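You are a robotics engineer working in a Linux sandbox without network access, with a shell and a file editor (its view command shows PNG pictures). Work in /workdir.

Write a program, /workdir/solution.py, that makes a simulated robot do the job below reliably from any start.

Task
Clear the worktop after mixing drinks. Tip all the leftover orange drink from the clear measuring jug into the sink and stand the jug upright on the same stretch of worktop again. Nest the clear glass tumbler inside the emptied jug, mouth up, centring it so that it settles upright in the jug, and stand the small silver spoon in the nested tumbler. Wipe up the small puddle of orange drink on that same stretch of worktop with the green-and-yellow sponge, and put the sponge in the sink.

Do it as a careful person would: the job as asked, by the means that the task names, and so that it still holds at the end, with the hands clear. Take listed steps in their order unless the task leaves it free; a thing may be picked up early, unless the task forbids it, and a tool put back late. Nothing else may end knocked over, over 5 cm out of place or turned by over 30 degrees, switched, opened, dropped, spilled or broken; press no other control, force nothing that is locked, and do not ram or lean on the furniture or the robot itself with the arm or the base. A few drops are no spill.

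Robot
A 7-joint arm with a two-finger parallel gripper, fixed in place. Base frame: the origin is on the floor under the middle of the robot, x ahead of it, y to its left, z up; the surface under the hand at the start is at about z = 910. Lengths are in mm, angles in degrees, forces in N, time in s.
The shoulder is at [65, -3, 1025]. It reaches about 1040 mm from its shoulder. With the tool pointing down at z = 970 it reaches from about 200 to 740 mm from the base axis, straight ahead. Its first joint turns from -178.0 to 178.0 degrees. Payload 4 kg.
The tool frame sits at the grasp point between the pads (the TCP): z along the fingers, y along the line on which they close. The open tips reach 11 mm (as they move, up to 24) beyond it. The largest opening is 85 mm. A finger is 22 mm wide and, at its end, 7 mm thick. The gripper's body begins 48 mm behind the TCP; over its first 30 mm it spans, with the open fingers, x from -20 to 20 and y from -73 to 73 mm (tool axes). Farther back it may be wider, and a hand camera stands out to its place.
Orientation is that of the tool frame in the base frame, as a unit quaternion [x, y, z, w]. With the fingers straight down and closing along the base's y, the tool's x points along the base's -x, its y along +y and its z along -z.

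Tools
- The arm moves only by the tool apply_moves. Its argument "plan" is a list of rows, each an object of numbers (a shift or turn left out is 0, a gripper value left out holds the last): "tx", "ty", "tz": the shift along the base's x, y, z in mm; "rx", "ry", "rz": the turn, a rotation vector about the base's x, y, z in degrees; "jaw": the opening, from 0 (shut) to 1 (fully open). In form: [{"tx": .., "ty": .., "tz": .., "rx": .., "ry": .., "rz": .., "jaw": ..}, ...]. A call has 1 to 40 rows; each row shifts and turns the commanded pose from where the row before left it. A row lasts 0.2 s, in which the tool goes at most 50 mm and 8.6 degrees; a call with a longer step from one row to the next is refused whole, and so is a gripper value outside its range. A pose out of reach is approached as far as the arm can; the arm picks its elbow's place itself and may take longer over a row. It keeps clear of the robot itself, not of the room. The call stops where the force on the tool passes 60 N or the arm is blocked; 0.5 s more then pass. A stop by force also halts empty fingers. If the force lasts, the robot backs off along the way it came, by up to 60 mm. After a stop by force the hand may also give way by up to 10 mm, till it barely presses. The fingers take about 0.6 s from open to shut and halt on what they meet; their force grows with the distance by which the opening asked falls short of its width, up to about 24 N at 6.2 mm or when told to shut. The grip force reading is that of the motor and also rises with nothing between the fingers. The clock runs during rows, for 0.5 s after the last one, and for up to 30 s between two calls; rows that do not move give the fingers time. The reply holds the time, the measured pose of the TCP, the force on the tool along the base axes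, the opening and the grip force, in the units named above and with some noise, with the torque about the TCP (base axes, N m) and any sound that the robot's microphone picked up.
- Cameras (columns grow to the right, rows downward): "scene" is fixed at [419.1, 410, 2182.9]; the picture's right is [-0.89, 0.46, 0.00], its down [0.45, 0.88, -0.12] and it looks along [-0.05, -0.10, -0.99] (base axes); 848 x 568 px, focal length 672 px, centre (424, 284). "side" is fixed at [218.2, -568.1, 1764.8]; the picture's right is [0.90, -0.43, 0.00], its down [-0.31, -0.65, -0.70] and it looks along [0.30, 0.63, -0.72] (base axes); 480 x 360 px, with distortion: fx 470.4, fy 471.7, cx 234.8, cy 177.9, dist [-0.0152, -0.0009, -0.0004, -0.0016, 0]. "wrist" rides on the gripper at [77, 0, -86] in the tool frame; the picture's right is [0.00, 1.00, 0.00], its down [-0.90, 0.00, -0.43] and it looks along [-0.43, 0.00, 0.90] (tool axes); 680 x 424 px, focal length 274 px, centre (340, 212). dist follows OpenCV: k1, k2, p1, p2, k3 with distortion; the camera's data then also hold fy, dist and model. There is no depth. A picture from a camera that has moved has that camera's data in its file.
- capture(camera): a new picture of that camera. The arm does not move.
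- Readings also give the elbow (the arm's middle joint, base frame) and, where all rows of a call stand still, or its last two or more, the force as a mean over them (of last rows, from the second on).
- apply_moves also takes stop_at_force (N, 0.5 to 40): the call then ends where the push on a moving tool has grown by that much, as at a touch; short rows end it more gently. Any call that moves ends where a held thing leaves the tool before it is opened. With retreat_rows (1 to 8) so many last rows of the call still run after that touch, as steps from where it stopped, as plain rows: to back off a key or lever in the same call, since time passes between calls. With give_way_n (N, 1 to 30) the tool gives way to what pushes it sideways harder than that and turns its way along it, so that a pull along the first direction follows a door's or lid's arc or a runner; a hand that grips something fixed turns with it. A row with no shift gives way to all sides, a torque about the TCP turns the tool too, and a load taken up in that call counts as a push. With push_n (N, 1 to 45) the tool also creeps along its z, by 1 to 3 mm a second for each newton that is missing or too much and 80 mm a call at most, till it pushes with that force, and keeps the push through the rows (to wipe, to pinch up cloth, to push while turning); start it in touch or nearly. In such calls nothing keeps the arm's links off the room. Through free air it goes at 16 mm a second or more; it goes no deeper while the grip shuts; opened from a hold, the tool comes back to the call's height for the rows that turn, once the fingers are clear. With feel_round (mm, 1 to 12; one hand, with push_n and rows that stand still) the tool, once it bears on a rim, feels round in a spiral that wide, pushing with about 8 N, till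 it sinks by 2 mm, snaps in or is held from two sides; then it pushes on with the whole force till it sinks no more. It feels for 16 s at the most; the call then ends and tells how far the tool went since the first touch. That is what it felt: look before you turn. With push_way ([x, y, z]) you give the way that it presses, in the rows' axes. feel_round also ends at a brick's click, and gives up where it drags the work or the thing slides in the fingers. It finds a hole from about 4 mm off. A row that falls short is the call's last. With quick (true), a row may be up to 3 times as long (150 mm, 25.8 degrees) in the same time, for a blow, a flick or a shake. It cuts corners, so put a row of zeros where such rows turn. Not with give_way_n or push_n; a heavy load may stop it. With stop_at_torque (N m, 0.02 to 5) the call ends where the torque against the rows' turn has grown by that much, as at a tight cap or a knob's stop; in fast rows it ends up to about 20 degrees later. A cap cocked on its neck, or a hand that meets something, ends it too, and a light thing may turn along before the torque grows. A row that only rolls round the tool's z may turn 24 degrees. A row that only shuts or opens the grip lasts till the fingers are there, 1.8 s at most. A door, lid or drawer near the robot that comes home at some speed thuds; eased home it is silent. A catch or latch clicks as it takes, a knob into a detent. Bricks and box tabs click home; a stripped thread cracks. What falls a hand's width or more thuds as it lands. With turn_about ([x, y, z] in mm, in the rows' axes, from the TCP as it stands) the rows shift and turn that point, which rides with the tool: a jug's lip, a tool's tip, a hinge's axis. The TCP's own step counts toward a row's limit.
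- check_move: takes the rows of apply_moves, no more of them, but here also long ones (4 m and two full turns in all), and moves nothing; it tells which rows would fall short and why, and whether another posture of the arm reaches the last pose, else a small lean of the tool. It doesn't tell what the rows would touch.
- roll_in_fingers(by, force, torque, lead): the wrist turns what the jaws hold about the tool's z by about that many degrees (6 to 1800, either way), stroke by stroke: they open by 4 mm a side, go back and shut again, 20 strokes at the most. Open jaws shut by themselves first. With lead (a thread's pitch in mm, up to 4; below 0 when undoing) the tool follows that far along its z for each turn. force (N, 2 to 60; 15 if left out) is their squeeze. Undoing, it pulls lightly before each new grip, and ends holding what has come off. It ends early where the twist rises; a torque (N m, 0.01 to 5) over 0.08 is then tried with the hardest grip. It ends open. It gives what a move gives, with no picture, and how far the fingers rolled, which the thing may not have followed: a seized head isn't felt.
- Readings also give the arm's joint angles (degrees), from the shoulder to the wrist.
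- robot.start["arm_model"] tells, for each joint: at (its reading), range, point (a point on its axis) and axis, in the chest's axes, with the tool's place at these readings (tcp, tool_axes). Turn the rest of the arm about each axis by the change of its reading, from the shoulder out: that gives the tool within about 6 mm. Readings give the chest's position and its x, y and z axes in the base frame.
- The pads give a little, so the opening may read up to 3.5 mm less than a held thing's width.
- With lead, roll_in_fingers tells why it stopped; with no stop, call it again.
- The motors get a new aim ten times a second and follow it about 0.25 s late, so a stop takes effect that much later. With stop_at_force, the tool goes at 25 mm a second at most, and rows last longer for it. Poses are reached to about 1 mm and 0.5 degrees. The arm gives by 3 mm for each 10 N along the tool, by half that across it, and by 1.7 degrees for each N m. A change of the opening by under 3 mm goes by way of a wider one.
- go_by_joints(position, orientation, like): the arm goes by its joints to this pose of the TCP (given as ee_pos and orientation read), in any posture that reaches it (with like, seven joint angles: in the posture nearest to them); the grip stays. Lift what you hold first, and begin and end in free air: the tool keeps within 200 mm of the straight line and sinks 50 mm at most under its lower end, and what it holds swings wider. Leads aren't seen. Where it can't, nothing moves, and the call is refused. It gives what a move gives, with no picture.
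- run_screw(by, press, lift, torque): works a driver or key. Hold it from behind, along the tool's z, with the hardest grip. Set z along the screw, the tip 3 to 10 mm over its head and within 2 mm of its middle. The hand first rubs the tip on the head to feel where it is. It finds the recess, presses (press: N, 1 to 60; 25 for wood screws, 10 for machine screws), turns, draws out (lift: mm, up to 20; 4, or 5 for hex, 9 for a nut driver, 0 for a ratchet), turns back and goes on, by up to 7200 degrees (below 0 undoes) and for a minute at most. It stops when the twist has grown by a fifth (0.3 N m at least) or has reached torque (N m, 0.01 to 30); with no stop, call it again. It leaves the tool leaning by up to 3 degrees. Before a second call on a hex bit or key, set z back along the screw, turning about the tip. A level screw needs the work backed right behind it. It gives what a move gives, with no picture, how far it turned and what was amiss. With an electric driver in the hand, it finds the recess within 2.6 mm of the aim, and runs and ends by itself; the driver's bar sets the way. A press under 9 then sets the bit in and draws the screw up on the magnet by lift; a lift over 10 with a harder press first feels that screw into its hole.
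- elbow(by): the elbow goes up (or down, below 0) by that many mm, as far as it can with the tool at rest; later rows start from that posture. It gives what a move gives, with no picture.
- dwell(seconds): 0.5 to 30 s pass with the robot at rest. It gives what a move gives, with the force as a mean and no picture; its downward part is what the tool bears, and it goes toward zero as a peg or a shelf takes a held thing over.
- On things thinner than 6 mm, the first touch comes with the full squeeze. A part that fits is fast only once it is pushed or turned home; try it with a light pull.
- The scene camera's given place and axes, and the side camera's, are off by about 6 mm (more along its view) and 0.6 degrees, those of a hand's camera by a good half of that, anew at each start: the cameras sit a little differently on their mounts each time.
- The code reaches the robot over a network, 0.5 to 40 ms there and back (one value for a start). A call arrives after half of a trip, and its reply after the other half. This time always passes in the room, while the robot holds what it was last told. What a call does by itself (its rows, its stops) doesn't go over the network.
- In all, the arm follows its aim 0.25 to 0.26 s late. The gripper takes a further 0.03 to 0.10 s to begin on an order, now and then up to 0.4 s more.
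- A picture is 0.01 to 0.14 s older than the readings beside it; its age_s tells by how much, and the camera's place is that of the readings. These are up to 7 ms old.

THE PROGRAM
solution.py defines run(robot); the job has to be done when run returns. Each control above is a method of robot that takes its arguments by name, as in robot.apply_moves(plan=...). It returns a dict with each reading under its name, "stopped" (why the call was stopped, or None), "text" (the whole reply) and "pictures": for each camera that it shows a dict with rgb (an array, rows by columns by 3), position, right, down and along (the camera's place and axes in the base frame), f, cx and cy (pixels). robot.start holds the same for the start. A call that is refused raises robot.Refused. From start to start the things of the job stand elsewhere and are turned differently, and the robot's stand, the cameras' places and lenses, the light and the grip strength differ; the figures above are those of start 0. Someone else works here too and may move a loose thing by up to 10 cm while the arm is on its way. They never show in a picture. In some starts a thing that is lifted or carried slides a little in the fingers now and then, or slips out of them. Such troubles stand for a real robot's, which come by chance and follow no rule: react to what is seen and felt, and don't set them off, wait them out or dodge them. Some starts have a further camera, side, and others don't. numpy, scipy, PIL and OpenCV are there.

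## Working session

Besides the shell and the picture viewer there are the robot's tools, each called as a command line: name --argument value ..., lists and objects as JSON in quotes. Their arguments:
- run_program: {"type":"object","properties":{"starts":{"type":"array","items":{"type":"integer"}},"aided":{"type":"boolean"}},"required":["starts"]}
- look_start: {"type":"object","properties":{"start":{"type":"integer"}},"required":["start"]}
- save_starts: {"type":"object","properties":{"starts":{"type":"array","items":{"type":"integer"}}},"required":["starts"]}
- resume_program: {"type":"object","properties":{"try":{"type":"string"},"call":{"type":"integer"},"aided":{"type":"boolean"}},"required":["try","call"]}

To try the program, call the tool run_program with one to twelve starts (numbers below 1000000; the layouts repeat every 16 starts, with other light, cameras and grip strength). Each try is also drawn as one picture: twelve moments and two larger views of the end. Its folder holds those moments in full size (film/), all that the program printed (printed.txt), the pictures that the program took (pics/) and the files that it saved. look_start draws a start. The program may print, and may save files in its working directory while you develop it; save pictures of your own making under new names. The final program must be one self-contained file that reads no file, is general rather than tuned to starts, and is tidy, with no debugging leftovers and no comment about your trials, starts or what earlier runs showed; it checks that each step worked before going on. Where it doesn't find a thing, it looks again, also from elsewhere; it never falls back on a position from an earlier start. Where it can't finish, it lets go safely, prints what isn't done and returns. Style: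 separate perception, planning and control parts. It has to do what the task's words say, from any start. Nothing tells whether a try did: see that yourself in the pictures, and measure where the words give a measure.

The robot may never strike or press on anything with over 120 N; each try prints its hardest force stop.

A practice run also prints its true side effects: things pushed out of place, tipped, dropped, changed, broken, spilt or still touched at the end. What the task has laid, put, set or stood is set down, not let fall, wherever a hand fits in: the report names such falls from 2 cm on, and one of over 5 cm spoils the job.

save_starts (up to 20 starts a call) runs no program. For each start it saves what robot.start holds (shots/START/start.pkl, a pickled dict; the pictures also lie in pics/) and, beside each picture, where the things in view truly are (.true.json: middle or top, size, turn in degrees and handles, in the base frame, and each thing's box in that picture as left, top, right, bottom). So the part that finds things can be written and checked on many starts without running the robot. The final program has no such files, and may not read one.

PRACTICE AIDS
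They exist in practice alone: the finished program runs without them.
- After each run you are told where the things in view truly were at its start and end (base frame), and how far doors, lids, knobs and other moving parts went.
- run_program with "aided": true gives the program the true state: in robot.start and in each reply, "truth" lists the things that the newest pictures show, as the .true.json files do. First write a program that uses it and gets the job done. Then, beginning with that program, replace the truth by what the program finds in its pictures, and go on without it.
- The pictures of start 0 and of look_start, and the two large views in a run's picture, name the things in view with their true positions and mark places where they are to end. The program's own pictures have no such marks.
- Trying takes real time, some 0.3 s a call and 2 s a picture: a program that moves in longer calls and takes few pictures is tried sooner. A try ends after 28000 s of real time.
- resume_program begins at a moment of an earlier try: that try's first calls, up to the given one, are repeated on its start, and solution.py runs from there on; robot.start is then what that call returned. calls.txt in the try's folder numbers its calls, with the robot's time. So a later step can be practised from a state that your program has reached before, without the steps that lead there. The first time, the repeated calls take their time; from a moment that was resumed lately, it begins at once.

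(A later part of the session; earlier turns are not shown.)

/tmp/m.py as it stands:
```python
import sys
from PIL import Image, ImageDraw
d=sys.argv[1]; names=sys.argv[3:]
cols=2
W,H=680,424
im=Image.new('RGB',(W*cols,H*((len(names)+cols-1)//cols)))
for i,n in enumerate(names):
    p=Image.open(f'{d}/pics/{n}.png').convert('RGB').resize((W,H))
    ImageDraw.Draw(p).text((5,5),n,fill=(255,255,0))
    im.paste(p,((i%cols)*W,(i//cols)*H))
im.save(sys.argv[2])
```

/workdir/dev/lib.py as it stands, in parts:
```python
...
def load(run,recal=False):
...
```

View /workdir/view/m.png

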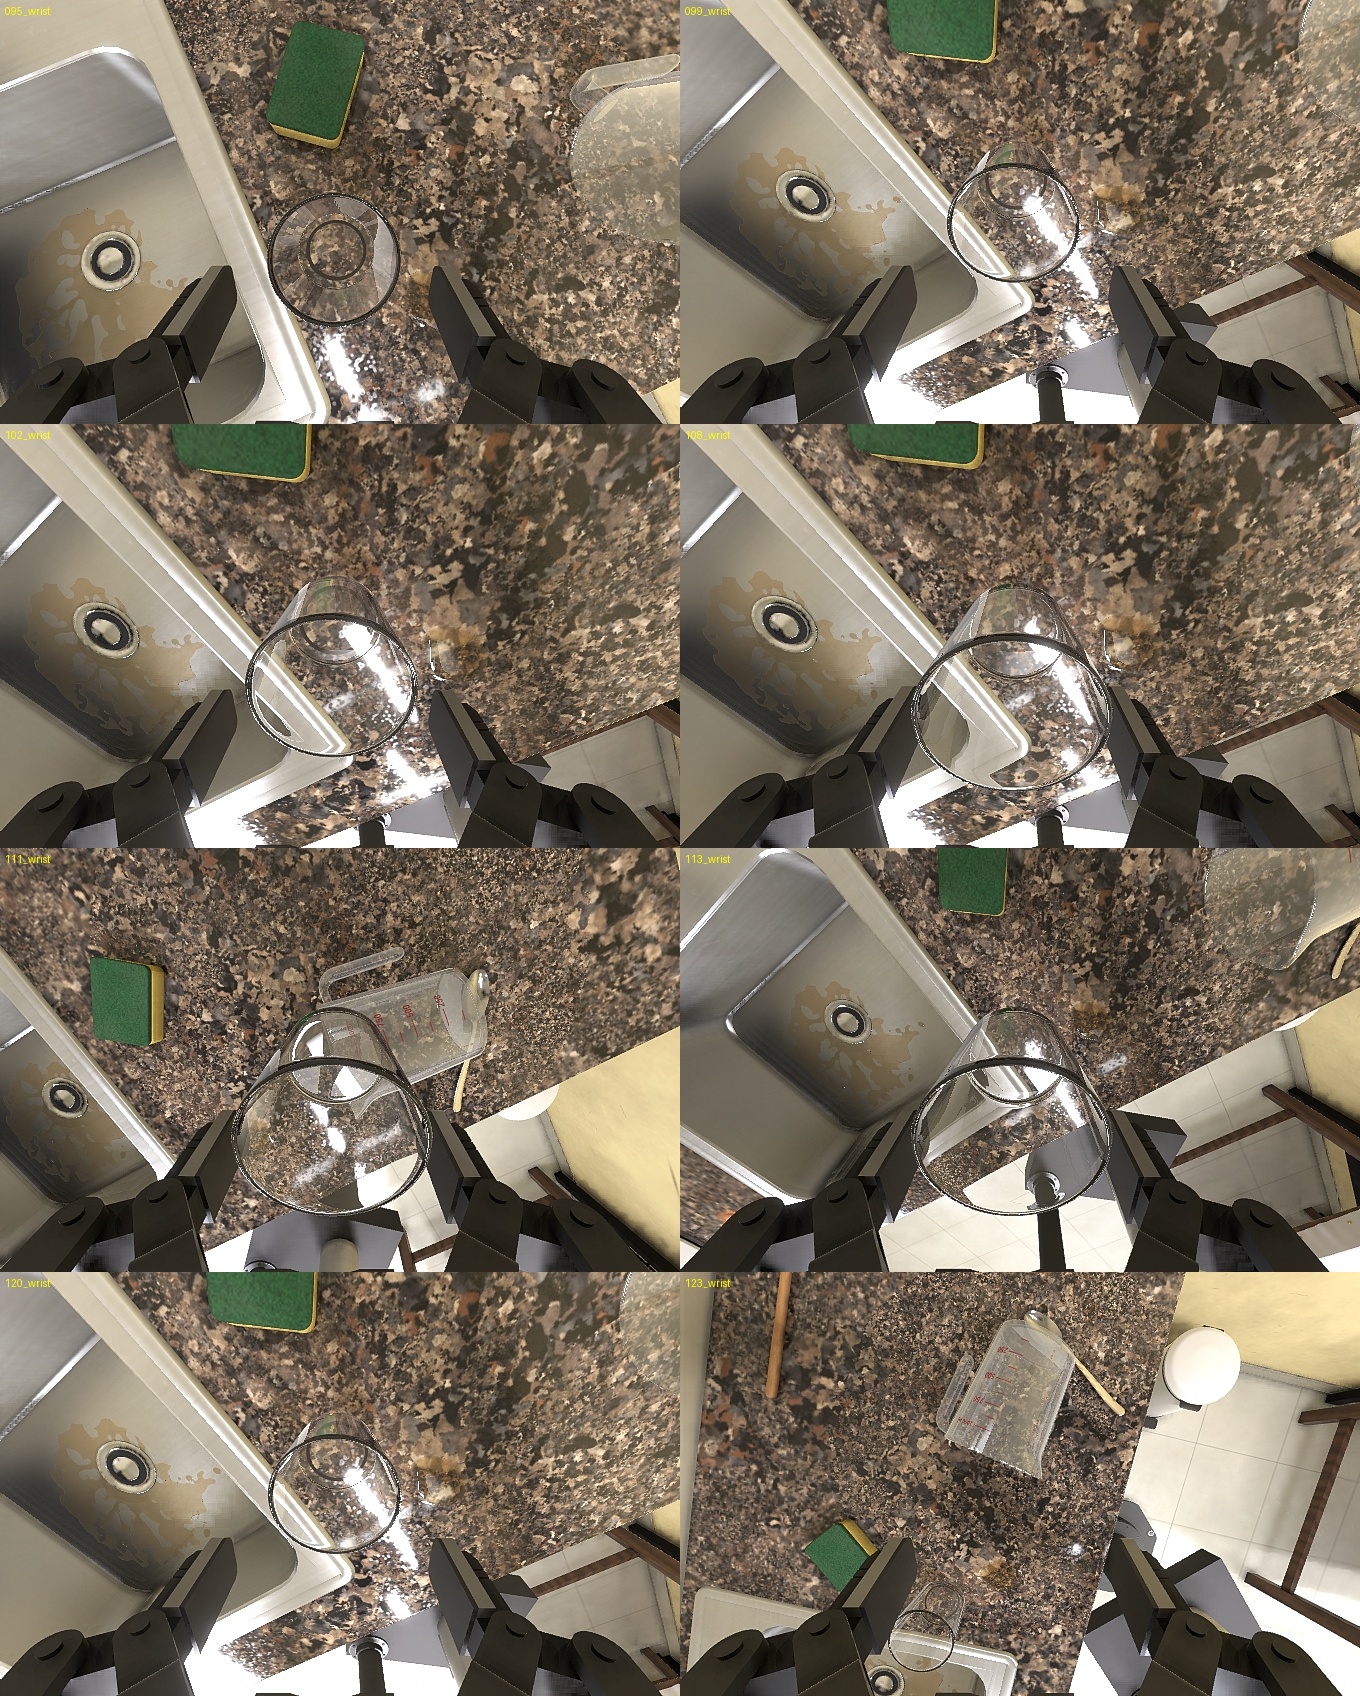

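```bash
cd /workdir; python3 /tmp/m.py runs/020_start206 view/m.png 054_wrist 057_wrist 064_wrist 070_wrist 073_wrist 079_wrist 082_wrist 085_wrist 088_wrist 095_wrist; ls runs/020_start206/film; python3 - <<'E'
import json,glob
import numpy as np
for n in '054 057 064 070 073 079 082 085 088 095 099 102 108 111'.split():
    j=json.load(open(f'runs/020_start206/pics/{n}_wrist.json'))
    print(n,{k:(np.round(v,2).tolist() if isinstance(v,list) else v) for k,v in j.items() if k in('position','along','right')})
E
```

```text
00_0s.png
01_63s.png
02_117s.png
03_201s.png
04_335s.png
05_472s.png
06_710s.png
07_812s.png
08_914s.png
09_1021s.png
10_1227s.png
11_1395s.png
054 {'position': [414.6, 399.8, 1204.5], 'right': [0.26, -0.96, -0.06], 'along': [0.06, 0.08, -1.0]}
057 {'position': [607.5, 84.2, 1199.6], 'right': [-0.24, -0.97, -0.07], 'along': [0.1, 0.05, -0.99]}
064 {'position': [591.3, 86.9, 1218.2], 'right': [-0.24, -0.97, -0.07], 'along': [0.09, 0.05, -0.99]}
070 {'position': [710.6, 510.5, 1164.7], 'right': [0.64, -0.77, -0.0], 'along': [0.06, 0.05, -1.0]}
073 {'position': [719.3, 518.2, 1126.5], 'right': [0.64, -0.77, -0.0], 'along': [0.06, 0.05, -1.0]}
079 {'position': [715.7, 515.6, 1137.8], 'right': [0.64, -0.77, -0.0], 'along': [0.06, 0.05, -1.0]}
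082 {'position': [473.0, 152.2, 1233.1], 'right': [0.5, -0.87, -0.0], 'along': [0.07, 0.04, -1.0]}
085 {'position': [472.2, 152.5, 1232.7], 'right': [0.5, -0.87, -0.0], 'along': [0.07, 0.04, -1.0]}
088 {'position': [474.3, 347.5, 1148.9], 'right': [0.36, -0.93, 0.01], 'along': [0.08, 0.02, -1.0]}
095 {'position': [459.6, 341.3, 1167.0], 'right': [0.36, -0.93, 0.0], 'along': [0.07, 0.03, -1.0]}
099 {'position': [525.3, 351.8, 1147.6], 'right': [0.19, -0.98, 0.0], 'along': [-0.42, -0.08, -0.9]}
102 {'position': [525.4, 351.8, 1107.5], 'right': [0.19, -0.98, 0.0], 'along': [-0.42, -0.08, -0.9]}
108 {'position': [518.9, 346.1, 1112.5], 'right': [0.19, -0.98, 0.0], 'along': [-0.42, -0.08, -0.9]}
111 {'position': [663.2, 168.3, 1267.7], 'right': [0.27, -0.96, 0.0], 'along': [-0.25, -0.07, -0.97]}
```

View /workdir/view/m.png

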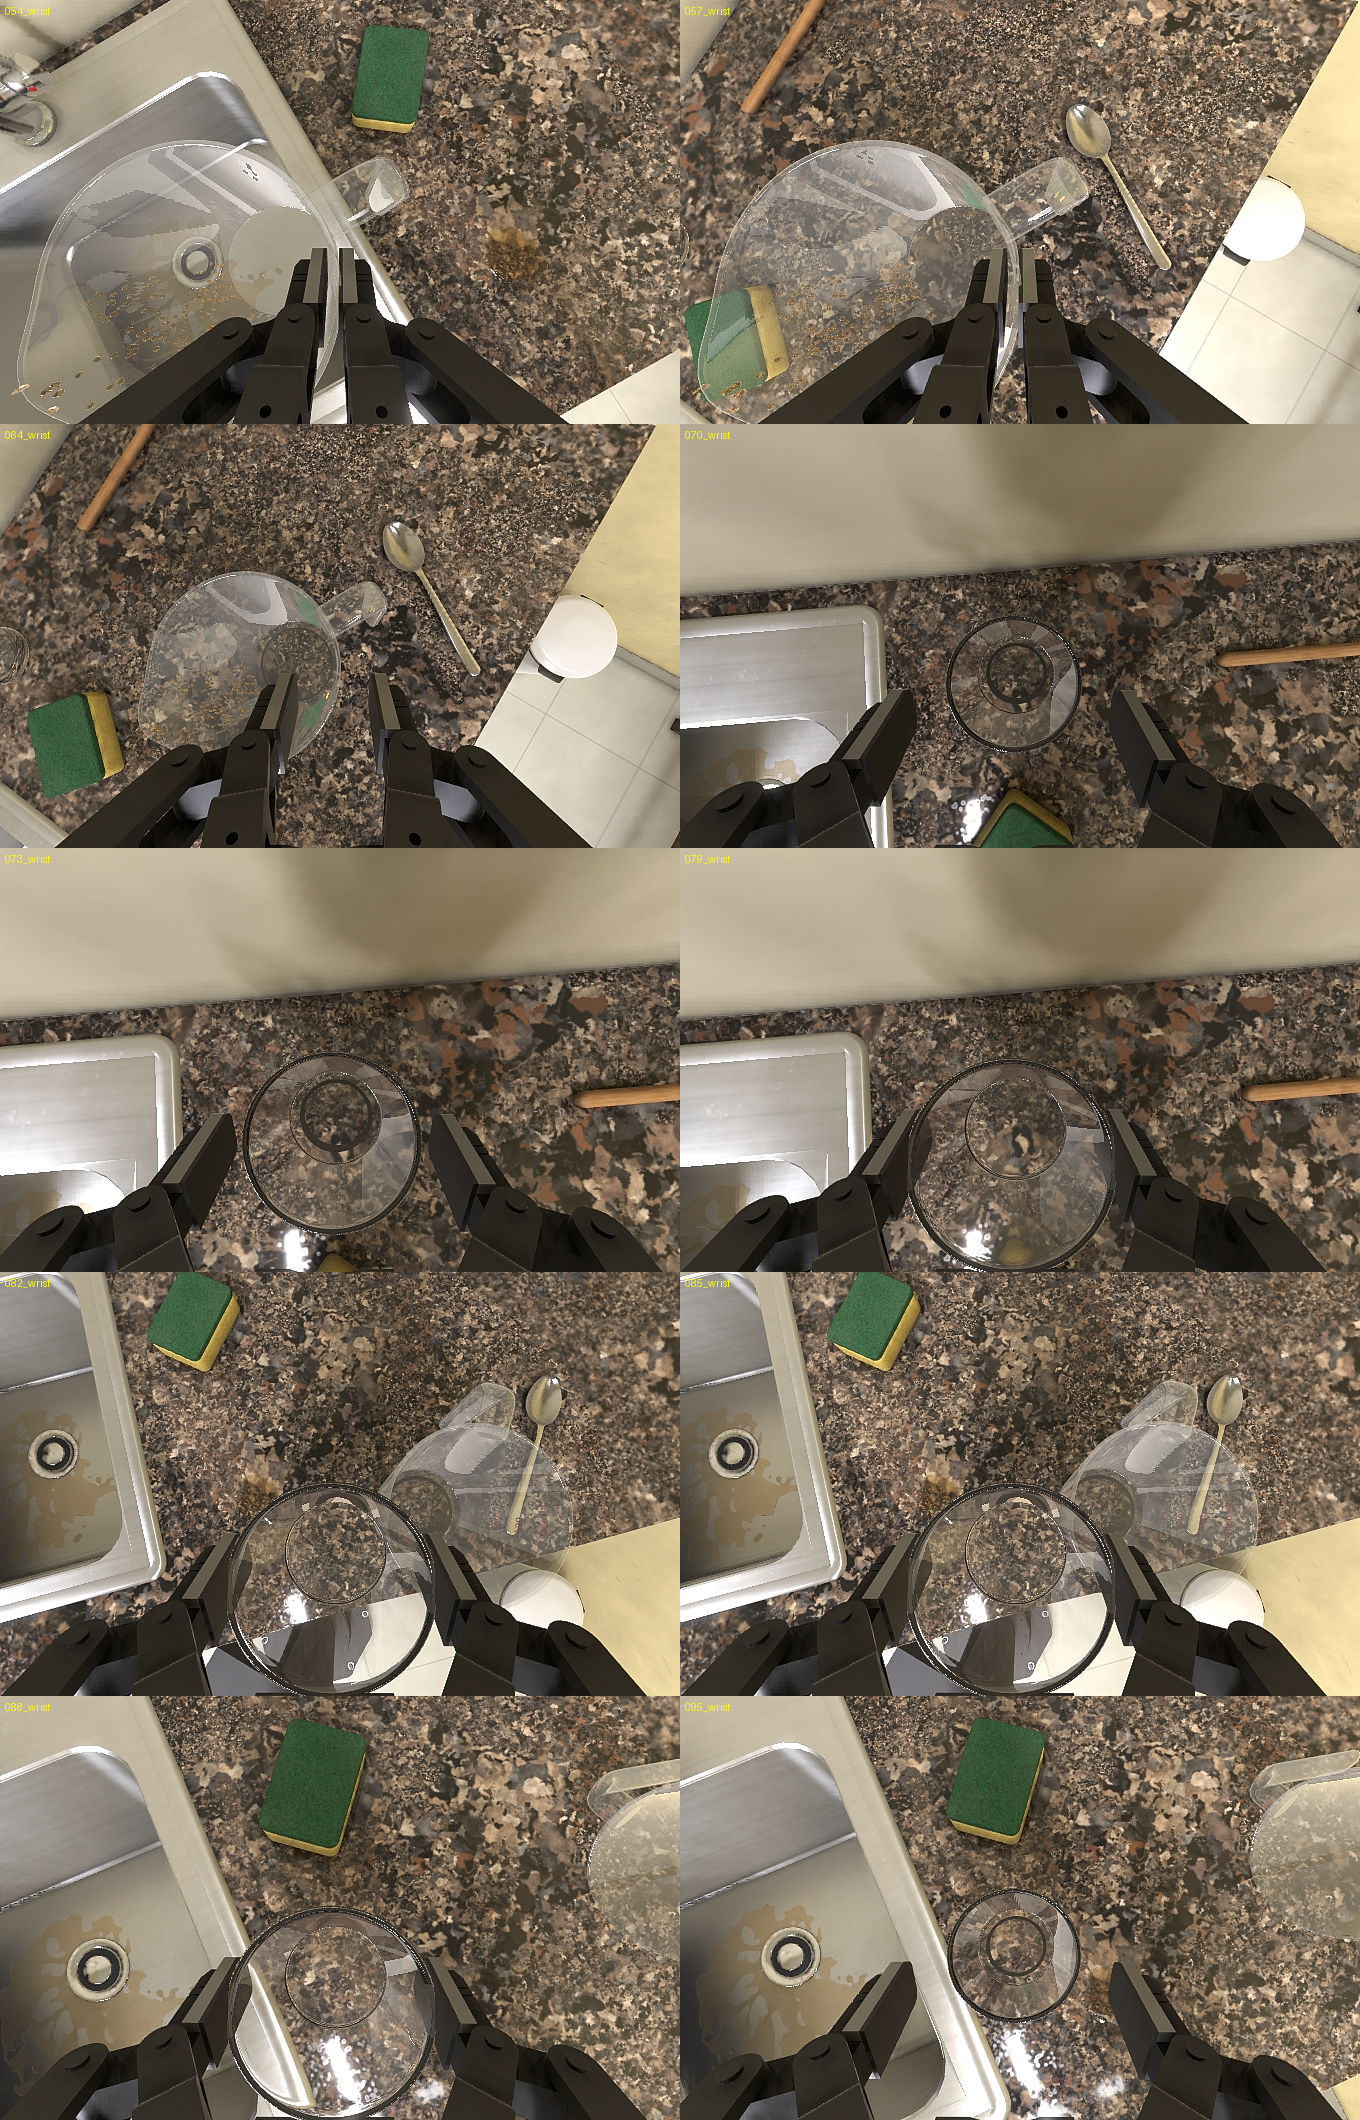

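```bash
cd /workdir; cp solution.py dev/solution_020.py; cat > solution.py <<'E'
def run(robot):
    r = robot.capture(camera="scene")
    print({k: r[k] for k in ("ee_pos", "orientation")})
    for t in r.get("truth", []):
        print(t)
E
cat src/e_control.py src/d_steps.py
```

```text
# =============================================================================================
# Control
# =============================================================================================

WIDTHS = {"jug": (1.5, 10.0), "tumbler": (72.0, 82.5), "spoon": (1.5, 15.0), "sponge": (40.0, 60.0)}     # when held


class Trouble(Exception):
    """A step did not go as planned; the job looks again and retries it."""


class Arm:
    """The robot's controls. Rows are relative, so the commanded pose is kept here as `aim`.
    `held` names the thing in the fingers, and `grasp` is the tool's pose in that thing's frame."""

    def __init__(self, robot):
        self.robot = robot
        self.reading = robot.start
        self.aim = self.pose
        self.held, self.grasp = None, np.eye(4)

    @property
    def pose(self):
        return pose(self.reading["ee_pos"], Rotation.from_quat(self.reading["orientation"]).as_matrix())

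    @property
    def joints(self):
        return np.array(self.reading["joint angles"])

    @property
    def opening(self):
        return min(self.reading["grip_width"], FULLY_OPEN)

    def grips(self, name):
        return WIDTHS[name][0] < self.opening < WIDTHS[name][1] and self.reading["grasp_force"] > 2.0

    def command(self, control, aim, **arguments):
        """Gives an order that should leave the tool at `aim`. Returns why it didn't, or None."""
        try:
            self.reading = control(**arguments)
        except self.robot.Refused as refusal:
            raise Trouble(refusal) from None
        why = self.reading["stopped"] or ("the arm fell short" if apart(aim, self.pose) > 20.0 else None)
        self.aim = self.pose if why else aim
        if self.held and not self.grips(self.held):
            name, self.held = self.held, None
            raise Trouble(f"the {name} slipped out of the fingers")
        return why

    @staticmethod
    def step(a, b):
        return np.concatenate([b[:3, 3] - a[:3, 3], turn_vector(b[:3, :3] @ a[:3, :3].T)])

    def follow(self, path, speed=120.0, turning=30.0, rest=2, **options):
        """Leads the tool through the poses, then rests for some rows. Returns why it stopped early, or None."""
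        stops = [self.aim]
        for goal in np.reshape(path, (-1, 4, 4)):
            step = self.step(stops[-1], goal)
            seconds = max(np.linalg.norm(step[:3]) / speed, np.linalg.norm(step[3:]) / turning)
            stops += list(between(stops[-1], goal, max(1, int(np.ceil(seconds / 0.2 - 0.05)))))
        stops += [stops[-1]] * rest
        for first in range(0, len(stops) - 1, 40):
            part = stops[first:first + 41]
            rows = [dict(zip(("tx", "ty", "tz", "rx", "ry", "rz"), self.step(a, b).tolist()))
                    for a, b in zip(part, part[1:])]
            why = self.command(self.robot.apply_moves, part[-1], plan=rows, **options)
            if why:
                return why
        return None

    def go(self, path, **how):
        """Like follow, for moves that nothing should stop."""
        why = self.follow(path, **how)
        if why:
            raise Trouble(why)

    def feel(self, path, force, speed=25.0):
        """Moves slowly through the poses till something is touched. Tells whether anything was."""
        why = self.follow(path, speed=speed, rest=0, stop_at_force=force)
        if why and "the force on the tool" not in why:
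            raise Trouble(why)
        return why is not None

    def lower(self, path, force, beyond=15.0, speed=12.0):
        """Feels its way down a path, slowest at the end, and a little beyond that.
        Returns how far over the path's end the tool has come to rest."""
        *way, end = np.reshape(path, (-1, 4, 4))
        if not self.feel([*way, shift(z=12.0) @ end], force):
            self.feel(shift(z=-beyond) @ end, force, speed)
        return self.pose[2, 3] - end[2, 3]

    def back_along(self, path):
        """From wherever on a path the tool is, back to its start."""
        self.go(path[max(np.argmin(apart(path, self.aim)) - 1, 0)::-1], speed=60.0)

    @contextmanager
    def retracing(self, path):
        """Where the work along a path meets trouble, the tool first goes back to the path's start."""
        try:
            yield
        except Trouble:
            self.back_along(path)
            raise

    def swing(self, goal, joints):
        """Goes to a pose by the joints."""
        why = self.command(self.robot.go_by_joints, goal, position=goal[:3, 3].tolist(), like=joints.tolist(),
                           orientation=Rotation.from_matrix(goal[:3, :3]).as_quat().tolist())
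        if why:
            raise Trouble(why)

    def rest(self, seconds):
        self.command(self.robot.dwell, self.aim, seconds=seconds)

    def set_fingers(self, opening):
        self.command(self.robot.apply_moves, self.aim, plan=[{"jaw": opening / FULLY_OPEN}])
        self.rest(0.5)

    def close_on(self, name, place):
        self.set_fingers(SPONGE_SQUEEZE if name == "sponge" else 0.0)
        if not self.grips(name):
            self.set_fingers(OPENINGS[name])
            raise Trouble(f"the fingers missed the {name}")
        grasp = inverse(place) @ self.aim
        self.held, self.grasp = name, squared(grasp) if name in ("spoon", "sponge") else grasp

    def let_go(self):
        name, self.held = self.held, None
        self.set_fingers(OPENINGS[name])

    def unwedge(self, name):
        """Fingers that could not open in a narrow place close a little, so as not to lift what is round them.
        If the thing has not come free, they hold it again."""
        if self.opening < OPENINGS[name] - 1.5:
            self.set_fingers(WIDTHS[name][0] - 1.0)
            self.held = name if self.grips(name) else None

    def picture(self, camera):
        return self.robot.capture(camera=camera)["pictures"][camera]


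OPENINGS = {"jug": 34.0, "tumbler": FULLY_OPEN, "spoon": 30.0, "sponge": FULLY_OPEN}     # on the way in
TUMBLER_BITE = 14.0                 # how far the fingertips reach down the tumbler when it is nested
SPONGE_SQUEEZE = 44.0
POUR_ANGLE = 108.0
CLEAR_HEIGHT = 230.0                # over everything on the worktop
HOPELESS = 10.0                     # the badness of a step that has no plan
STANDOFF = 60.0                     # the hand stops this far from a thing for a last look
NO_BALLS = np.zeros((0, 4))
KEPT_UPRIGHT = ("jug", "tumbler")


def backed_off(tools, distance):
    """The tool drawn back from a grasp, half along its fingers and half upward."""
    return pose(unit(UP - tools[..., :3, 2]) * distance) @ tools


def jug_grasps():
    """Pinches of the rim, clear of the spout and the handle, leaning along the rim; and their costs."""
    around, side, tilt = combinations([s * a for a in range(60, 151, 15) for s in (-1, 1)], [-90, 90],
                                      [0.0, 15.0, 30.0, 40.0])
    grasps = spin(z=around) @ shift(JUG_RIM - 1.6, 0, JUG_HEIGHT) @ spin(y=JUG_FLARE) @ shift(z=tilt / 5.0 - 22.0) \
        @ hand_down(side, tilt) @ shift(z=-8.0)
    return grasps, 0.25 * (tilt / 40.0) ** 2 + 0.2 * ((np.abs(around) - 130.0) / 70.0) ** 2


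def tumbler_grasps(tilts=(0.0, 10.0), bite=TUMBLER_BITE):
    """Across the rim, from above or leaning."""
    yaw, tilt = combinations(np.arange(0, 360, 10.0), tilts)
    return shift(z=TUMBLER_HEIGHT) @ hand_down(yaw, tilt) @ shift(z=bite - fingertip(2 * TUMBLER_RIM)), tilt / 60.0


def spoon_grasps(tilts=(0.0, 10.0, 20.0), rolls=(0.0, -7.0, 7.0), hold=-40.0):
    """Across the handle where it has risen off the worktop, which the fingertips' lowest corner touches.
    The camera sees more of the spoon from the bowl's side."""
    side, tilt, roll, skew = combinations([0.0, 180.0], tilts, rolls, [0.0, -10.0, 10.0])
    low = 11.0 * np.abs(np.sin(np.radians(tilt))) + 10.0 * np.abs(np.sin(np.radians(roll)))
    grasps = shift(x=hold, z=low) @ spin(x=roll) @ spin(z=skew) @ spin(y=-tilt) @ hand_down(side) \
        @ shift(z=-fingertip(OPENINGS["spoon"]))
    return grasps, 0.3 * ((tilt - 7.0) / 15.0) ** 2 + (roll / 14.0) ** 2 + np.abs(skew) / 30.0 + side / 300.0


def sponge_grasps():
    """Across its width, with a good part of it left under the fingertips."""
    side, tilt, roll, skew = combinations([0.0, 180.0], [0.0, 10.0, 20.0, 30.0, 40.0, 48.0],
                                          [0.0, -8.0, 8.0], [0.0, -10.0, 10.0, -18.0, 18.0])
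    low = 11.0 * np.sin(np.radians(tilt)) + 30.0 * np.abs(np.sin(np.radians(roll)))
    grasps = shift(z=9.0 + low) @ spin(x=roll) @ hand_down(side + skew, tilt) @ shift(z=-fingertip(SPONGE_SQUEEZE))
    return grasps, (tilt / 50.0) ** 2 + np.abs(roll) / 16.0 + (skew / 20.0) ** 2


def squared(grasp):
    """The grasp of a straight-sided thing once the closing fingers have turned it square to them, and centred it."""
    x, y, _ = apply(grasp, [0.0, 0.0, fingertip(0.0)])
    return shift(x) @ spin(z=-wrap(2.0 * bearing(grasp[:3, 1]) - 180.0) / 2.0) @ shift(-x, -y) @ grasp


def gather(picks):
    """Last poses, grasps, last postures and badnesses of some picks, as arrays."""
    return [np.array(column) for column in zip(*[(p.path[-1], p.grasp, p.joints[-1], p.badness) for p in picks])]


class Planner:
    """Chooses views, grasps and paths. The path of a pick is: standoff, grasp, then the lift."""

    def __init__(self, start):
        self.kinematics = Kinematics(start)

    def judge(self, things, opening, load=None, without=(), **options):
        return Judge(self.kinematics, Room(things, (load, *without)), opening, load, **options)

    def outward(self, point):
        return bearing(np.asarray(point) - self.kinematics.shoulder)

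    def reach(self, point):
        return np.linalg.norm((np.asarray(point) - self.kinematics.shoulder)[..., :2], axis=-1)

    # ---- Looking and travelling

    def view(self, things, load, grasp, target, distance, roll=0.0, lean=0.0, high=6.0, aside=0.0):
        """A pose from which the hand camera sees the target, `high` degrees over the picture's middle
        and `aside` of it. The line of sight leans outward by about `lean`; the picture's top is
        about `roll` from outward."""
        leans, rolls, more = combinations(np.arange(-30, 51, 5.0), np.arange(-90, 91, 15.0), [0.0, 50.0, 100.0])
        tools = pose(target) @ spin(z=self.outward(target)) @ spin(y=-leans) @ shift(z=distance + more) \
            @ spin(z=rolls) @ spin(x=aside) @ hand_down(0.0, CAMERA_PITCH - high) @ pose(-CAMERA_ON_TOOL)
        cost = np.abs(leans - lean) / 60.0 + np.abs(rolls - roll) / 300.0 + more / 150.0
        return self.judge(things, FULLY_OPEN, load, load_on_worktop=False).best(chain(tools), cost, grasp=grasp)[0]

    def way_up(self, things, tool, posture, opening):
        """Up over everything, drawing the empty hand in as far as the arm's reach asks."""
        draw, rise = np.arange(0.0, 241.0, 60.0), max(things.level + CLEAR_HEIGHT - tool[2, 3], 0.0)
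        tops = pose(rise * UP - draw[:, None] * heading(self.outward(tool[:3, 3]))) @ tool
        return self.judge(things, opening).best(between(tool, tops, 4), draw / 300.0, posture)[0]

    def route(self, things, start, goal, opening, load=None, grasp=np.eye(4)):
        """Postures, not far apart, that lead from one posture to another clear of the room."""
        kinematics = self.kinematics
        ends = kinematics.frames(np.stack([start, goal]))[2]
        up, back = combinations([0.0, 70.0, 140.0, 210.0], [0.0, 80.0, 160.0, 240.0])
        offsets = up[:, None] * UP - back[:, None] * heading(self.outward(ends[:, :3, 3]))[:, None]
        raised = np.broadcast_to(np.stack([start, goal])[:, None], (2, len(up), 7))
        for part in (0.33, 0.67, 1.0):
            raised = kinematics.track(raised, pose(part * offsets) @ ends[:, None], 3)
        first, second = combinations(np.arange(len(up)), np.arange(len(up)))
        stops = np.stack(np.broadcast_arrays(start, raised[0, first], raised[1, second], goal), 1)
        legs = [a[:, None] + np.linspace(0, 1, n)[:, None] * (b - a)[:, None]
                for a, b, n in zip(np.moveaxis(stops, 1, 0), np.moveaxis(stops, 1, 0)[1:], (4, 14, 4))]
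        q = np.concatenate(legs, 1)
        within = (np.minimum(raised - kinematics.low, kinematics.high - raised).min(-1) > 0.5) | (up + back == 0.0)
        usable = within[0, first] & within[1, second]
        badness = (up + back)[first] + (up + back)[second] + 60.0 * (first > 0) + 60.0 * (second > 0)
        # The robot guards itself against its mast, so that may be passed more closely.
        for without, least in (((), 1.0), (("mast",), 18.0)):
            judge = self.judge(things, opening, load, without, load_on_worktop=False)
            gap = np.minimum(*judge.gaps(q, np.broadcast_to(grasp, (len(q), 4, 4))))
            at_ends = min(gap[0, 0], gap[0, -1]) - 2.0
            usable &= gap.min(-1) > min(at_ends, least)
            badness += 30.0 * np.maximum(min(at_ends, 40.0) - gap.min(-1), 0.0)
        if not usable.any():
            raise NoPlan("no clear route")
        k = np.argmin(np.where(usable, badness, np.inf))
        stops = stops[k, [True, first[k] > 0, second[k] > 0, True]]
        return [a + t * (b - a) for a, b in zip(stops, stops[1:])
                for t in np.linspace(0, 1, int(np.abs(b - a).max() / 55.0) + 2)[1:]]

    # ---- Taking things

    def picks(self, things, name, grasps, cost, lift, count):
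        if getattr(things, name) is None:
            raise NoPlan(f"the {name} is missing")
        tools = getattr(things, name) @ grasps
        lifted = pose(lift * (UP - 0.3 * heading(self.outward(tools[:, :3, 3])))) @ tools
        paths = chain(backed_off(tools, STANDOFF), tools, shift(z=15.0) @ tools, lifted)
        return self.judge(things, OPENINGS[name], without=[name]).best(paths, cost, grasp=grasps, count=count)

    def jug_picks(self, things):
        """Good picks of the jug that differ from one another."""
        grasps, cost = jug_grasps()
        k, rise, draw = combinations(np.arange(len(grasps)), [45.0, 125.0], [0.0, 50.0, 100.0, 160.0])
        tools = things.jug @ grasps[k]
        lifted = pose(rise[:, None] * UP - draw[:, None] * heading(self.outward(things.jug[:3, 3]))) @ tools
        clear = shift(z=20.0) @ tools
        paths = chain(backed_off(tools, 0.9 * STANDOFF), tools, clear, between(clear, lifted, 3))
        distinct = {}
        for pick in self.judge(things, OPENINGS["jug"], "jug").best(
                paths, cost[k] + draw / 800.0 + rise / 600.0, grasp=grasps[k], count=150):
            distinct.setdefault((k[pick.index], rise[pick.index]), pick)
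        return list(distinct.values())[:36]

    def with_route(self, things, name, picks, posture):
        """Those of the picks that the arm can get to from a posture."""
        found = []
        for pick in picks:
            with suppress(NoPlan):
                self.route(things, posture, pick.joints[0], OPENINGS[name])
                found.append(pick)
< truncated lines 300-314 >
... not None:
            picks = self.with_route(things, name, picks, posture)
        plan = use(things, *gather(picks))
        return replace(picks[plan.index], badness=plan.badness)

    def picks_to_fetch(self, things, name):
        """Picks that need only serve to bring the thing to a better place."""
        if name == "jug":
            return self.jug_picks(things)[:12]
        if name == "tumbler":
            return self.picks(things, name, *tumbler_grasps((0.0, 10.0, 20.0, 30.0, 37.0, 45.0), 22.0), 30.0, 12)
        if name == "spoon":
            grasps = spoon_grasps(np.arange(-30, 41, 10.0), np.arange(-14, 15, 7.0), 0.0)
            return self.picks(things, name, *grasps, 40.0, 12)
        raise NoPlan(f"the {name} is out of reach")

    def pick(self, things, name, posture, patience):
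        """The pick for a thing's step; or, where that is worse than `patience` or cannot be had, a
        pick to fetch it first. Tells which of the two it is."""
        direct = None
        with suppress(NoPlan):
            direct = self.pick_for_use(things, name, posture)
        if direct is None or direct.badness > patience:
            with suppress(NoPlan):
                for pick in self.with_route(things, name, self.picks_to_fetch(things, name), posture)[:4]:
                    with suppress(NoPlan):
                        plan = self.bring_near(things, name, pick.path[-1], pick.grasp, pick.joints[-1])
                        if plan.badness + pick.badness < (direct.badness if direct else HOPELESS):
                            return pick, False
        if direct is None:
            raise NoPlan(f"the hand cannot get at the {name}")
        return direct, True

    # ---- Setting things down

    def places(self, things, name, space=NO_BALLS):
        """Poses on the worktop for a thing, within easy reach and out of the way, also of the balls
        `space`; and their costs. The best come first."""
        x, y, across = combinations(np.arange(SINK_PLATE[1] + 60.0, FAR_END - 60.0, 20.0),
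                                    np.arange(FRONT_EDGE + 65.0, BACK_WALL - 60.0, 20.0),
                                    [-120.0, -90.0, -60.0, 60.0, 90.0, 120.0] if name == "jug" else range(0, 360, 30))
        spots = apply(things.kitchen, np.stack([x, y, 0 * x], -1))
        near = self.reach(spots) < 640.0
        spots, across = spots[near], across[near]
        places, posts = pose(spots) @ spin(z=self.outward(spots) + across), np.array(POSTS[name], float)
        centres = apply(places, posts[:, :1] * [1, 0, 0])
        local = apply(inverse(things.kitchen), centres)
        inside = (np.minimum(local[..., 1] - FRONT_EDGE, local[..., 0] - SINK_PLATE[1] + 25.0) - posts[:, 1]).min(-1)
        beside = Room(things, [name]).gap(centres + 5.0 * UP, posts[:, 1], worktop=False)
        dry = np.full(len(places), 99.0)
        if things.puddle is not None:
            dry = (np.linalg.norm(centres - things.puddle[:3, 3], axis=-1) - posts[:, 1]).min(-1) - things.puddle_radius
        out = np.linalg.norm(centres[:, :, None, :2] - space[:, :2], axis=-1) - posts[:, 1:2]
        above = np.maximum(space[:, 2] - things.level - posts[:, 2:], 0.0)
        free = (np.hypot(np.maximum(out, 0.0), above) - space[:, 3]).min((1, 2), initial=99.0)
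        rooms = np.array([free / 35.0, beside / 55.0, inside / 60.0, dry / 35.0])
        cost = (np.maximum(1.0 - rooms, 0.0) ** 2).sum(0) + (np.maximum(self.reach(spots) - 500.0, 0) / 110.0) ** 2
        cost = np.where((inside > 20.0) & (beside > 10.0) & (dry > 8.0), cost, np.inf)
        if not np.isfinite(cost).any():
            raise NoPlan(f"no place for the {name}")
        keep = np.argsort(cost)[:min(np.isfinite(cost).sum(), 400)]
        return places[keep], cost[keep]

    def ways_upright(self, things, name, tool, grasp, posture, places, cost):
        """Ways that carry a held thing upright from where it is to one of the places."""
        held = tool @ inverse(grasp)
        k, way, rise, draw = combinations(np.arange(len(places)), [-360.0, 0.0, 360.0], [40.0, 125.0, 175.0],
                                          [0.0, 80.0])
        swing = wrap(bearing(places[k, :3, 0]) - bearing(held[:3, 0])) + way
        keep = (np.abs(swing) < 270.0) & ((rise > 100.0) | (draw == 0.0))
        k, swing, rise, draw = k[keep], swing[keep], rise[keep], draw[keep]
        start = pose(at_height(held[:3, 3], things.level) + rise[:, None] * UP
                     - draw[:, None] * heading(self.outward(held[:3, 3]))) @ spin(z=bearing(held[:3, 0]))
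        travel = carry(start, places[k, :3, 3] + rise[:, None] * UP, swing, 8)
        paths = chain(start, travel, shift(z=20.0) @ places[k], places[k]) @ grasp
        cost = cost[k] + np.abs(swing) / 900.0 + rise / 600.0 + draw / 800.0
        judge, plans = self.judge(things, OPENINGS[name], name), []
        for group in sorted(set(zip(rise, draw))):
            among = np.flatnonzero((rise == group[0]) & (draw == group[1]))
            with suppress(NoPlan):
                plans += judge.best(paths[among], cost[among], posture, grasp, count=40)
        return plans

    def ways_down(self, things, name, grasp, posture, places, cost):
        """Ways that bring a held thing down onto one of the places, from over it."""
        paths = chain(shift(z=80.0) @ places, shift(z=20.0) @ places, places) @ grasp
        turning = np.abs(self.kinematics.elbow_up(paths[:, 0])[0] - posture).max(-1)
        return self.judge(things, OPENINGS[name], name).best(paths, cost + turning / 900.0, grasp=grasp, count=80)

    def set_down(self, things, name, tool, grasp, posture, space, outlook):
        """The way of a held thing to a place that leaves a good outlook; the last pose stands it there."""
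        places, rated = self.places(things, name, space), []
        if name in KEPT_UPRIGHT:
            plans = self.ways_upright(things, name, tool, grasp, posture, *places)
        else:
            plans = self.ways_down(things, name, grasp, posture, *places)
        for plan in sorted(plans, key=lambda plan: plan.badness):
            if len(rated) == 10 or any(other.badness < plan.badness + 0.6 for other in rated):
                break
            if all(np.abs(other.path[-1] - plan.path[-1])[:3].dot([50, 50, 0, 1]).max() > 50.0 for other in rated):
                then = replace(things, **{name: plan.path[-1] @ inverse(grasp)})
                rated.append(replace(plan, badness=plan.badness + outlook(then)))
        if not rated:
            raise NoPlan(f"no place for the {name}")
        return min(rated, key=lambda plan: plan.badness)

    def effort(self, things, name, may_fetch=False):
        """How hard the step with this thing will be."""
        if getattr(things, name) is None or name == "sponge" and things.puddle is None:
            return 0.0
        with suppress(NoPlan):
            return self.pick_for_use(things, name).badness
        with suppress(NoPlan):
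            if may_fetch:
                fetching = 1.0 + self.picks_to_fetch(things, name)[0].badness
                return fetching + self.effort(replace(things, **{name: self.places(things, name)[0][0]}), name)
        return HOPELESS

    def outlook(self, things):
        """How hard the later steps will be with the jug where it is, or a little farther off."""
        things = replace(things, jug=pose(8.0 * heading(self.outward(things.jug[:3, 3]))) @ things.jug)
        nested = replace(things, tumbler=None, nested=np.eye(4))
        return self.effort(things, "tumbler", True) + self.effort(nested, "spoon", True) \
            + self.effort(replace(nested, spoon=None), "sponge")

    def bring_near(self, things, name, tool, grasp, posture):
        """To where the thing can be taken anew for its step."""
        return self.set_down(things, name, tool, grasp, posture, NO_BALLS, lambda then: self.effort(then, name))

    def stand_jug(self, things, name, tool, grasp, posture):
        """To where the tumbler and the spoon go in well, and the jug is not in the hand's way."""
        bare, space = replace(things, jug=None), [NO_BALLS]
        if things.puddle is not None:
            space.append(np.append(things.puddle[:3, 3] + 100.0 * UP, things.puddle_radius + 70.0)[None])
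        for other, grasps in (("tumbler", tumbler_grasps()), ("spoon", spoon_grasps()), ("sponge", sponge_grasps())):
            with suppress(NoPlan):
                posture_there = self.picks(bare, other, *grasps, 40.0, 1)[0].joints[1]
                space.append(np.column_stack(self.judge(bare, OPENINGS[other]).body(posture_there)[:2]))
        return self.set_down(things, name, tool, grasp, posture, np.concatenate(space), self.outlook)

    # ---- The steps. Each takes ways of holding its thing, as `gather` gives them, and returns the
    # ---- best plan; the plan's index tells which of these ways it starts from.

    def pour(self, things, tools, grasps, postures, cost):
        """Ten poses lead over the sink; the rest tip the jug about its spout."""
        k, swing, x, height = combinations(np.arange(len(tools)), np.arange(-240, 241, 15.0), [10.0, 95.0],
                                           [55.0, 100.0, 135.0])
        jugs = (tools @ inverse(grasps))[k]
        yaw = bearing(jugs[:, :3, 0]) + swing
        lip = apply(things.kitchen, np.stack([x, 0 * x - 50.0, height], -1)) - 25.0 * heading(yaw)
        high = lip * [1, 1, 0] + (jugs[:, 2, 3] + JUG_HEIGHT)[:, None] * UP
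        angles = np.linspace(0.0, POUR_ANGLE, 9)[1:]
        lips = high[:, None] + np.minimum(angles / 65.0, 1.0)[:, None] * (lip - high)[:, None]
        tipping = pose(lips) @ spin(z=yaw)[:, None] @ spin(y=angles) @ shift(-JUG_SPOUT, 0.0, -JUG_HEIGHT)
        over_sink = high - JUG_SPOUT * heading(yaw) - JUG_HEIGHT * UP
        travel = carry(pose(jugs[:, :3, 3]) @ spin(z=yaw - swing), over_sink, swing, 10)
        plan = self.judge(things, 6.0, "jug", load_on_worktop=False).best(
            chain(travel, tipping) @ grasps[k][:, None], cost[k] + np.abs(swing) / 900.0 + (height / 180.0) ** 2,
            postures[k], grasps[k])[0]
        return replace(plan, index=k[plan.index])

    def nest(self, things, tools, grasps, postures, cost):
        """Nine poses lead up and over the jug; the rest down into it, a finger on the spout's side."""
        k, side, way, draw, lean = combinations(np.arange(len(tools)), [-90.0, 90.0], [-360.0, 0.0, 360.0],
                                                [0.0, 70.0, 140.0], [0.0, 10.0])
        swing = wrap(bearing(things.jug[:3, 0]) + side - bearing(np.cross(UP, tools[k, :3, 1]))) + way
        keep = np.abs(swing) < 200.0
        k, swing, draw, lean = k[keep], swing[keep], draw[keep], lean[keep]
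        held, height = tools[k] @ inverse(grasps[k]), things.level + JUG_HEIGHT + 22.0
        drawn_in = held[:, :3, 3] - draw[:, None] * heading(self.outward(held[:, :3, 3]))
        raised = pose(drawn_in * [1, 1, 0] + height * UP) @ spin(z=bearing(held[:, :3, 0]))
        travel = carry(raised, at_height(things.jug[:3, 3], height), swing, 6)
        down = between(travel[:, -1], shift(z=things.level + JUG_FLOOR + 40.0 - height) @ travel[:, -1], 4)
        rims = chain(between(held, raised, 3), travel, down) @ shift(z=TUMBLER_HEIGHT)
        share = np.array([0.33, 0.67] + [1.0] * 7 + [0.7, 0.35, 0.0, 0.0])
        rims[..., :3, :3] = turn((lean[:, None] * share)[..., None] * heading(self.outward(rims[..., :3, 3]) - 90.0)) \
            @ rims[..., :3, :3]
        paths = rims @ shift(z=-TUMBLER_HEIGHT) @ grasps[k][:, None]
        cost = cost[k] + np.abs(swing) / 600.0 + draw / 800.0 + lean / 25.0
        # The descent into the jug is close by design; only the way there must keep clear of it.
        outside = self.judge(things, FULLY_OPEN, "tumbler").best(paths[:, :9], cost, postures[k], grasps[k], count=40)
        chosen = [plan.index for plan in outside]
        plan = self.judge(things, FULLY_OPEN, without=["jug", "tumbler"]).best(
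            paths[chosen], [plan.badness for plan in outside], postures[k][chosen], grasps[k][chosen])[0]
        return replace(plan, index=k[chosen[plan.index]])

    def stand(self, things, tools, grasps, postures, cost):
        """The spoon, bowl down and leaning away from the hand, from over the jug to the tumbler's floor."""
        k, yaw, lean = combinations(np.arange(len(grasps)), np.arange(0, 360, 15.0), [8.0, 14.0, 20.0])
        floor = at_height((things.jug @ things.nested)[:3, 3], things.level + JUG_FLOOR + TUMBLER_FLOOR)
        standing = pose(floor) @ spin(z=yaw) @ shift(x=0.6 * lean) @ spin(y=90.0 - lean) @ pose(-SPOON_TIP) @ grasps[k]
        entering = pose(TUMBLER_HEIGHT * UP - 0.5 * lean[:, None] * heading(yaw)) @ standing
        paths = chain(shift(z=JUG_HEIGHT + 10.0 - TUMBLER_HEIGHT) @ entering, entering, between(entering, standing, 2))
        wall = [(x, y, 3.0, JUG_HEIGHT) for x, y, _ in apply(things.jug, JUG_RIM * heading(np.arange(0, 360, 15.0)))]
        wall += [(*apply(things.jug, [x, 0, 0])[:2], radius, top) for x, radius, top in POSTS["jug"][1:]]
        hollow = replace(things, bystanders=things.bystanders + wall)
        judge = self.judge(hollow, OPENINGS["spoon"], without=["spoon", "jug"])
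        plan = judge.best(paths, cost[k] + (20.0 - lean) / 60.0, grasp=grasps[k])[0]
        return replace(plan, index=k[plan.index])

    def wipe(self, things, tools, grasps, postures, cost):
        """The sponge over the puddle, on it, and at the ends of two strokes that cross there."""
        if things.puddle is None:
            raise NoPlan("the puddle is missing")
        k, yaw = combinations(np.arange(len(grasps)), np.arange(0, 360, 15.0))
        middle, half = pose(things.puddle[:3, 3]) @ spin(z=yaw), things.puddle_radius + 15.0
        ends = [middle @ shift(x, y) for x, y in ((0.0, half), (0.0, -half), (half - 15.0, 0.0), (15.0 - half, 0.0))]
        paths = chain(shift(z=90.0) @ middle, middle, *ends) @ grasps[k][:, None]
        turning = np.abs(self.kinematics.elbow_up(paths[:, 0])[0] - postures[k]).max(-1)
        plan = self.judge(things, SPONGE_SQUEEZE, "sponge").best(paths, cost[k] + turning / 1500.0, grasp=grasps[k])[0]
        return replace(plan, index=k[plan.index])

    def into_sink(self, things, grasp, posture):
        """The sponge from over the sink down to its floor, beside the drain."""
        x, y, yaw = combinations([-110.0, -60.0, 0.0, 60.0, 110.0], [-70.0, -35.0, 0.0, 35.0], np.arange(0, 360, 15.0))
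        lying = things.kitchen @ shift(x, y, -SINK_DEPTH) @ spin(z=yaw) @ grasp
        above = shift(z=SINK_DEPTH + 70.0) @ lying
        cost = np.maximum(1 - np.hypot(x, y) / 100.0, 0) ** 2 + np.hypot(x - 80.0, y + 35.0) / 1500.0 \
            + np.abs(self.kinematics.elbow_up(above)[0] - posture).max(-1) / 1500.0
        paths = chain(above, between(above, lying, 5))
        return self.judge(things, FULLY_OPEN, "sponge").best(paths, cost, grasp=grasp)[0]
```

resume_program --try "020_start206" --call 67 --aided true

```text
start 206: the program crashed; ended at 161 s after 1 calls; force stops 0; side effects: glass is still touched; sponge was laid on the spill, not wiped over it; picture: runs/021_start206/film.png
truly, at the start (base frame, mm): sponge middle [580.0, 407.0, 926.0]; sink bowl inside top [278.0, 631.0, 740.0], turned -45.0 degrees; measuring jug middle [777.0, 150.0, 982.0], turned -15.0 degrees; sink bowl middle [279.0, 633.0, 752.0], turned -45.0 degrees; right sink unit worktop top [732.0, 170.0, 910.0], turned -45.0 degrees; tumbler middle [701.0, 504.0, 956.0], turned -13.0 degrees; spoon middle [637.0, -9.0, 919.0], turned 15.0 degrees
truly, at the end (base frame, mm): sponge middle [580.0, 407.0, 926.0]; sink bowl inside top [278.0, 631.0, 740.0], turned -45.0 degrees; measuring jug middle [534.0, 76.0, 982.0], turned 14.0 degrees; sink bowl middle [279.0, 633.0, 752.0], turned -45.0 degrees; right sink unit worktop top [732.0, 170.0, 910.0], turned -45.0 degrees; tumbler middle [448.0, 139.0, 1079.0], turned -23.0 degrees; spoon middle [637.0, -9.0, 919.0], turned 15.0 degrees
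truly, parts that move: sink unit cupboard drawer slides from 0 (shut) to 475 (open) mm: 0 at the start, 0 to 0 on the way, 0 at the end; tap spout turns from 0 (shut) to 60 (open) degrees: 0 at the start, 0 to 0 on the way, 0 at the end; tap lever turns from 0 (shut) to 40 (open) degrees: -0 at the start, -0 to -0 on the way, -0 at the end
Traceback (most recent call last):
  File "solution.py", line 3, in run
    print({k: r[k] for k in ("ee_pos", "orientation")})
              ~^^^
KeyError: 'ee_pos'
```

```bash
cd /workdir; cat > solution.py <<'E'
def run(robot):
    print(robot.start.keys())
E

```

```text
(no output)
```

resume_program --try "020_start206" --call 49 --aided true

```text
start 206: the program ran to its end; ended at 128 s after 0 calls; force stops 0; side effects: sponge was laid on the spill, not wiped over it; picture: runs/022_start206/film.png
truly, at the start (base frame, mm): sponge middle [580.0, 407.0, 926.0]; sink bowl inside top [278.0, 631.0, 740.0], turned -45.0 degrees; measuring jug middle [777.0, 150.0, 982.0], turned -15.0 degrees; sink bowl middle [279.0, 633.0, 752.0], turned -45.0 degrees; right sink unit worktop top [732.0, 170.0, 910.0], turned -45.0 degrees; tumbler middle [701.0, 504.0, 956.0], turned -13.0 degrees; spoon middle [637.0, -9.0, 919.0], turned 15.0 degrees
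truly, at the end (base frame, mm): sponge middle [580.0, 407.0, 926.0]; sink bowl inside top [278.0, 631.0, 740.0], turned -45.0 degrees; measuring jug middle [608.0, 139.0, 982.0], turned -75.0 degrees; sink bowl middle [279.0, 633.0, 752.0], turned -45.0 degrees; right sink unit worktop top [732.0, 170.0, 910.0], turned -45.0 degrees; tumbler middle [701.0, 504.0, 956.0], turned -13.0 degrees; spoon middle [637.0, -9.0, 919.0], turned 15.0 degrees; funnel middle [952.0, 33.0, 972.0], turned -45.0 degrees; wooden spoon middle [932.0, 267.0, 918.0], turned -45.0 degrees
truly, parts that move: sink unit cupboard drawer slides from 0 (shut) to 475 (open) mm: 0 at the start, 0 to 0 on the way, 0 at the end; tap spout turns from 0 (shut) to 60 (open) degrees: 0 at the start, 0 to 0 on the way, 0 at the end; tap lever turns from 0 (shut) to 40 (open) degrees: -0 at the start, -0 to -0 on the way, -0 at the end
dict_keys(['stopped', 'text', 'clock', 'ee_pos', 'orientation', 'contact_force', 'torque', 'grip_width', 'grasp_force', 'joint angles', 'elbow', 'chest position', 'chest axes', 'taken', 'truth', 'pictures', 'arm_model'])
```

resume_program --try "020_start206" --call 62 --aided true

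```text
start 206: the program ran to its end; ended at 147 s after 0 calls; force stops 0; side effects: glass is still touched; sponge was laid on the spill, not wiped over it; picture: runs/023_start206/film.png
truly, at the start (base frame, mm): sponge middle [580.0, 407.0, 926.0]; sink bowl inside top [278.0, 631.0, 740.0], turned -45.0 degrees; measuring jug middle [777.0, 150.0, 982.0], turned -15.0 degrees; sink bowl middle [279.0, 633.0, 752.0], turned -45.0 degrees; right sink unit worktop top [732.0, 170.0, 910.0], turned -45.0 degrees; tumbler middle [701.0, 504.0, 956.0], turned -13.0 degrees; spoon middle [637.0, -9.0, 919.0], turned 15.0 degrees
truly, at the end (base frame, mm): sponge middle [580.0, 407.0, 926.0]; sink bowl inside top [278.0, 631.0, 740.0], turned -45.0 degrees; measuring jug middle [550.0, 191.0, 982.0], turned -75.0 degrees; sink bowl middle [279.0, 633.0, 752.0], turned -45.0 degrees; right sink unit worktop top [732.0, 170.0, 910.0], turned -45.0 degrees; tumbler middle [694.0, 498.0, 985.0], turned -12.0 degrees; spoon middle [637.0, -9.0, 919.0], turned 15.0 degrees; tap lever middle [486.0, 755.0, 982.0], turned to -0.0 degrees (shut 0.0, open 40.0); wooden spoon middle [932.0, 267.0, 918.0], turned -45.0 degrees; tap spout middle [389.0, 743.0, 1182.0], turned to 0.0 degrees (shut 0.0, open 60.0)
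truly, parts that move: tap lever turns from 0 (shut) to 40 (open) degrees: -0 at the start, -0 to -0 on the way, -0 at the end; tap spout turns from 0 (shut) to 60 (open) degrees: 0 at the start, 0 to 0 on the way, 0 at the end
dict_keys(['stopped', 'text', 'clock', 'ee_pos', 'orientation', 'contact_force', 'torque', 'grip_width', 'grasp_force', 'joint angles', 'elbow', 'chest position', 'chest axes', 'taken', 'truth', 'pictures', 'arm_model'])
```

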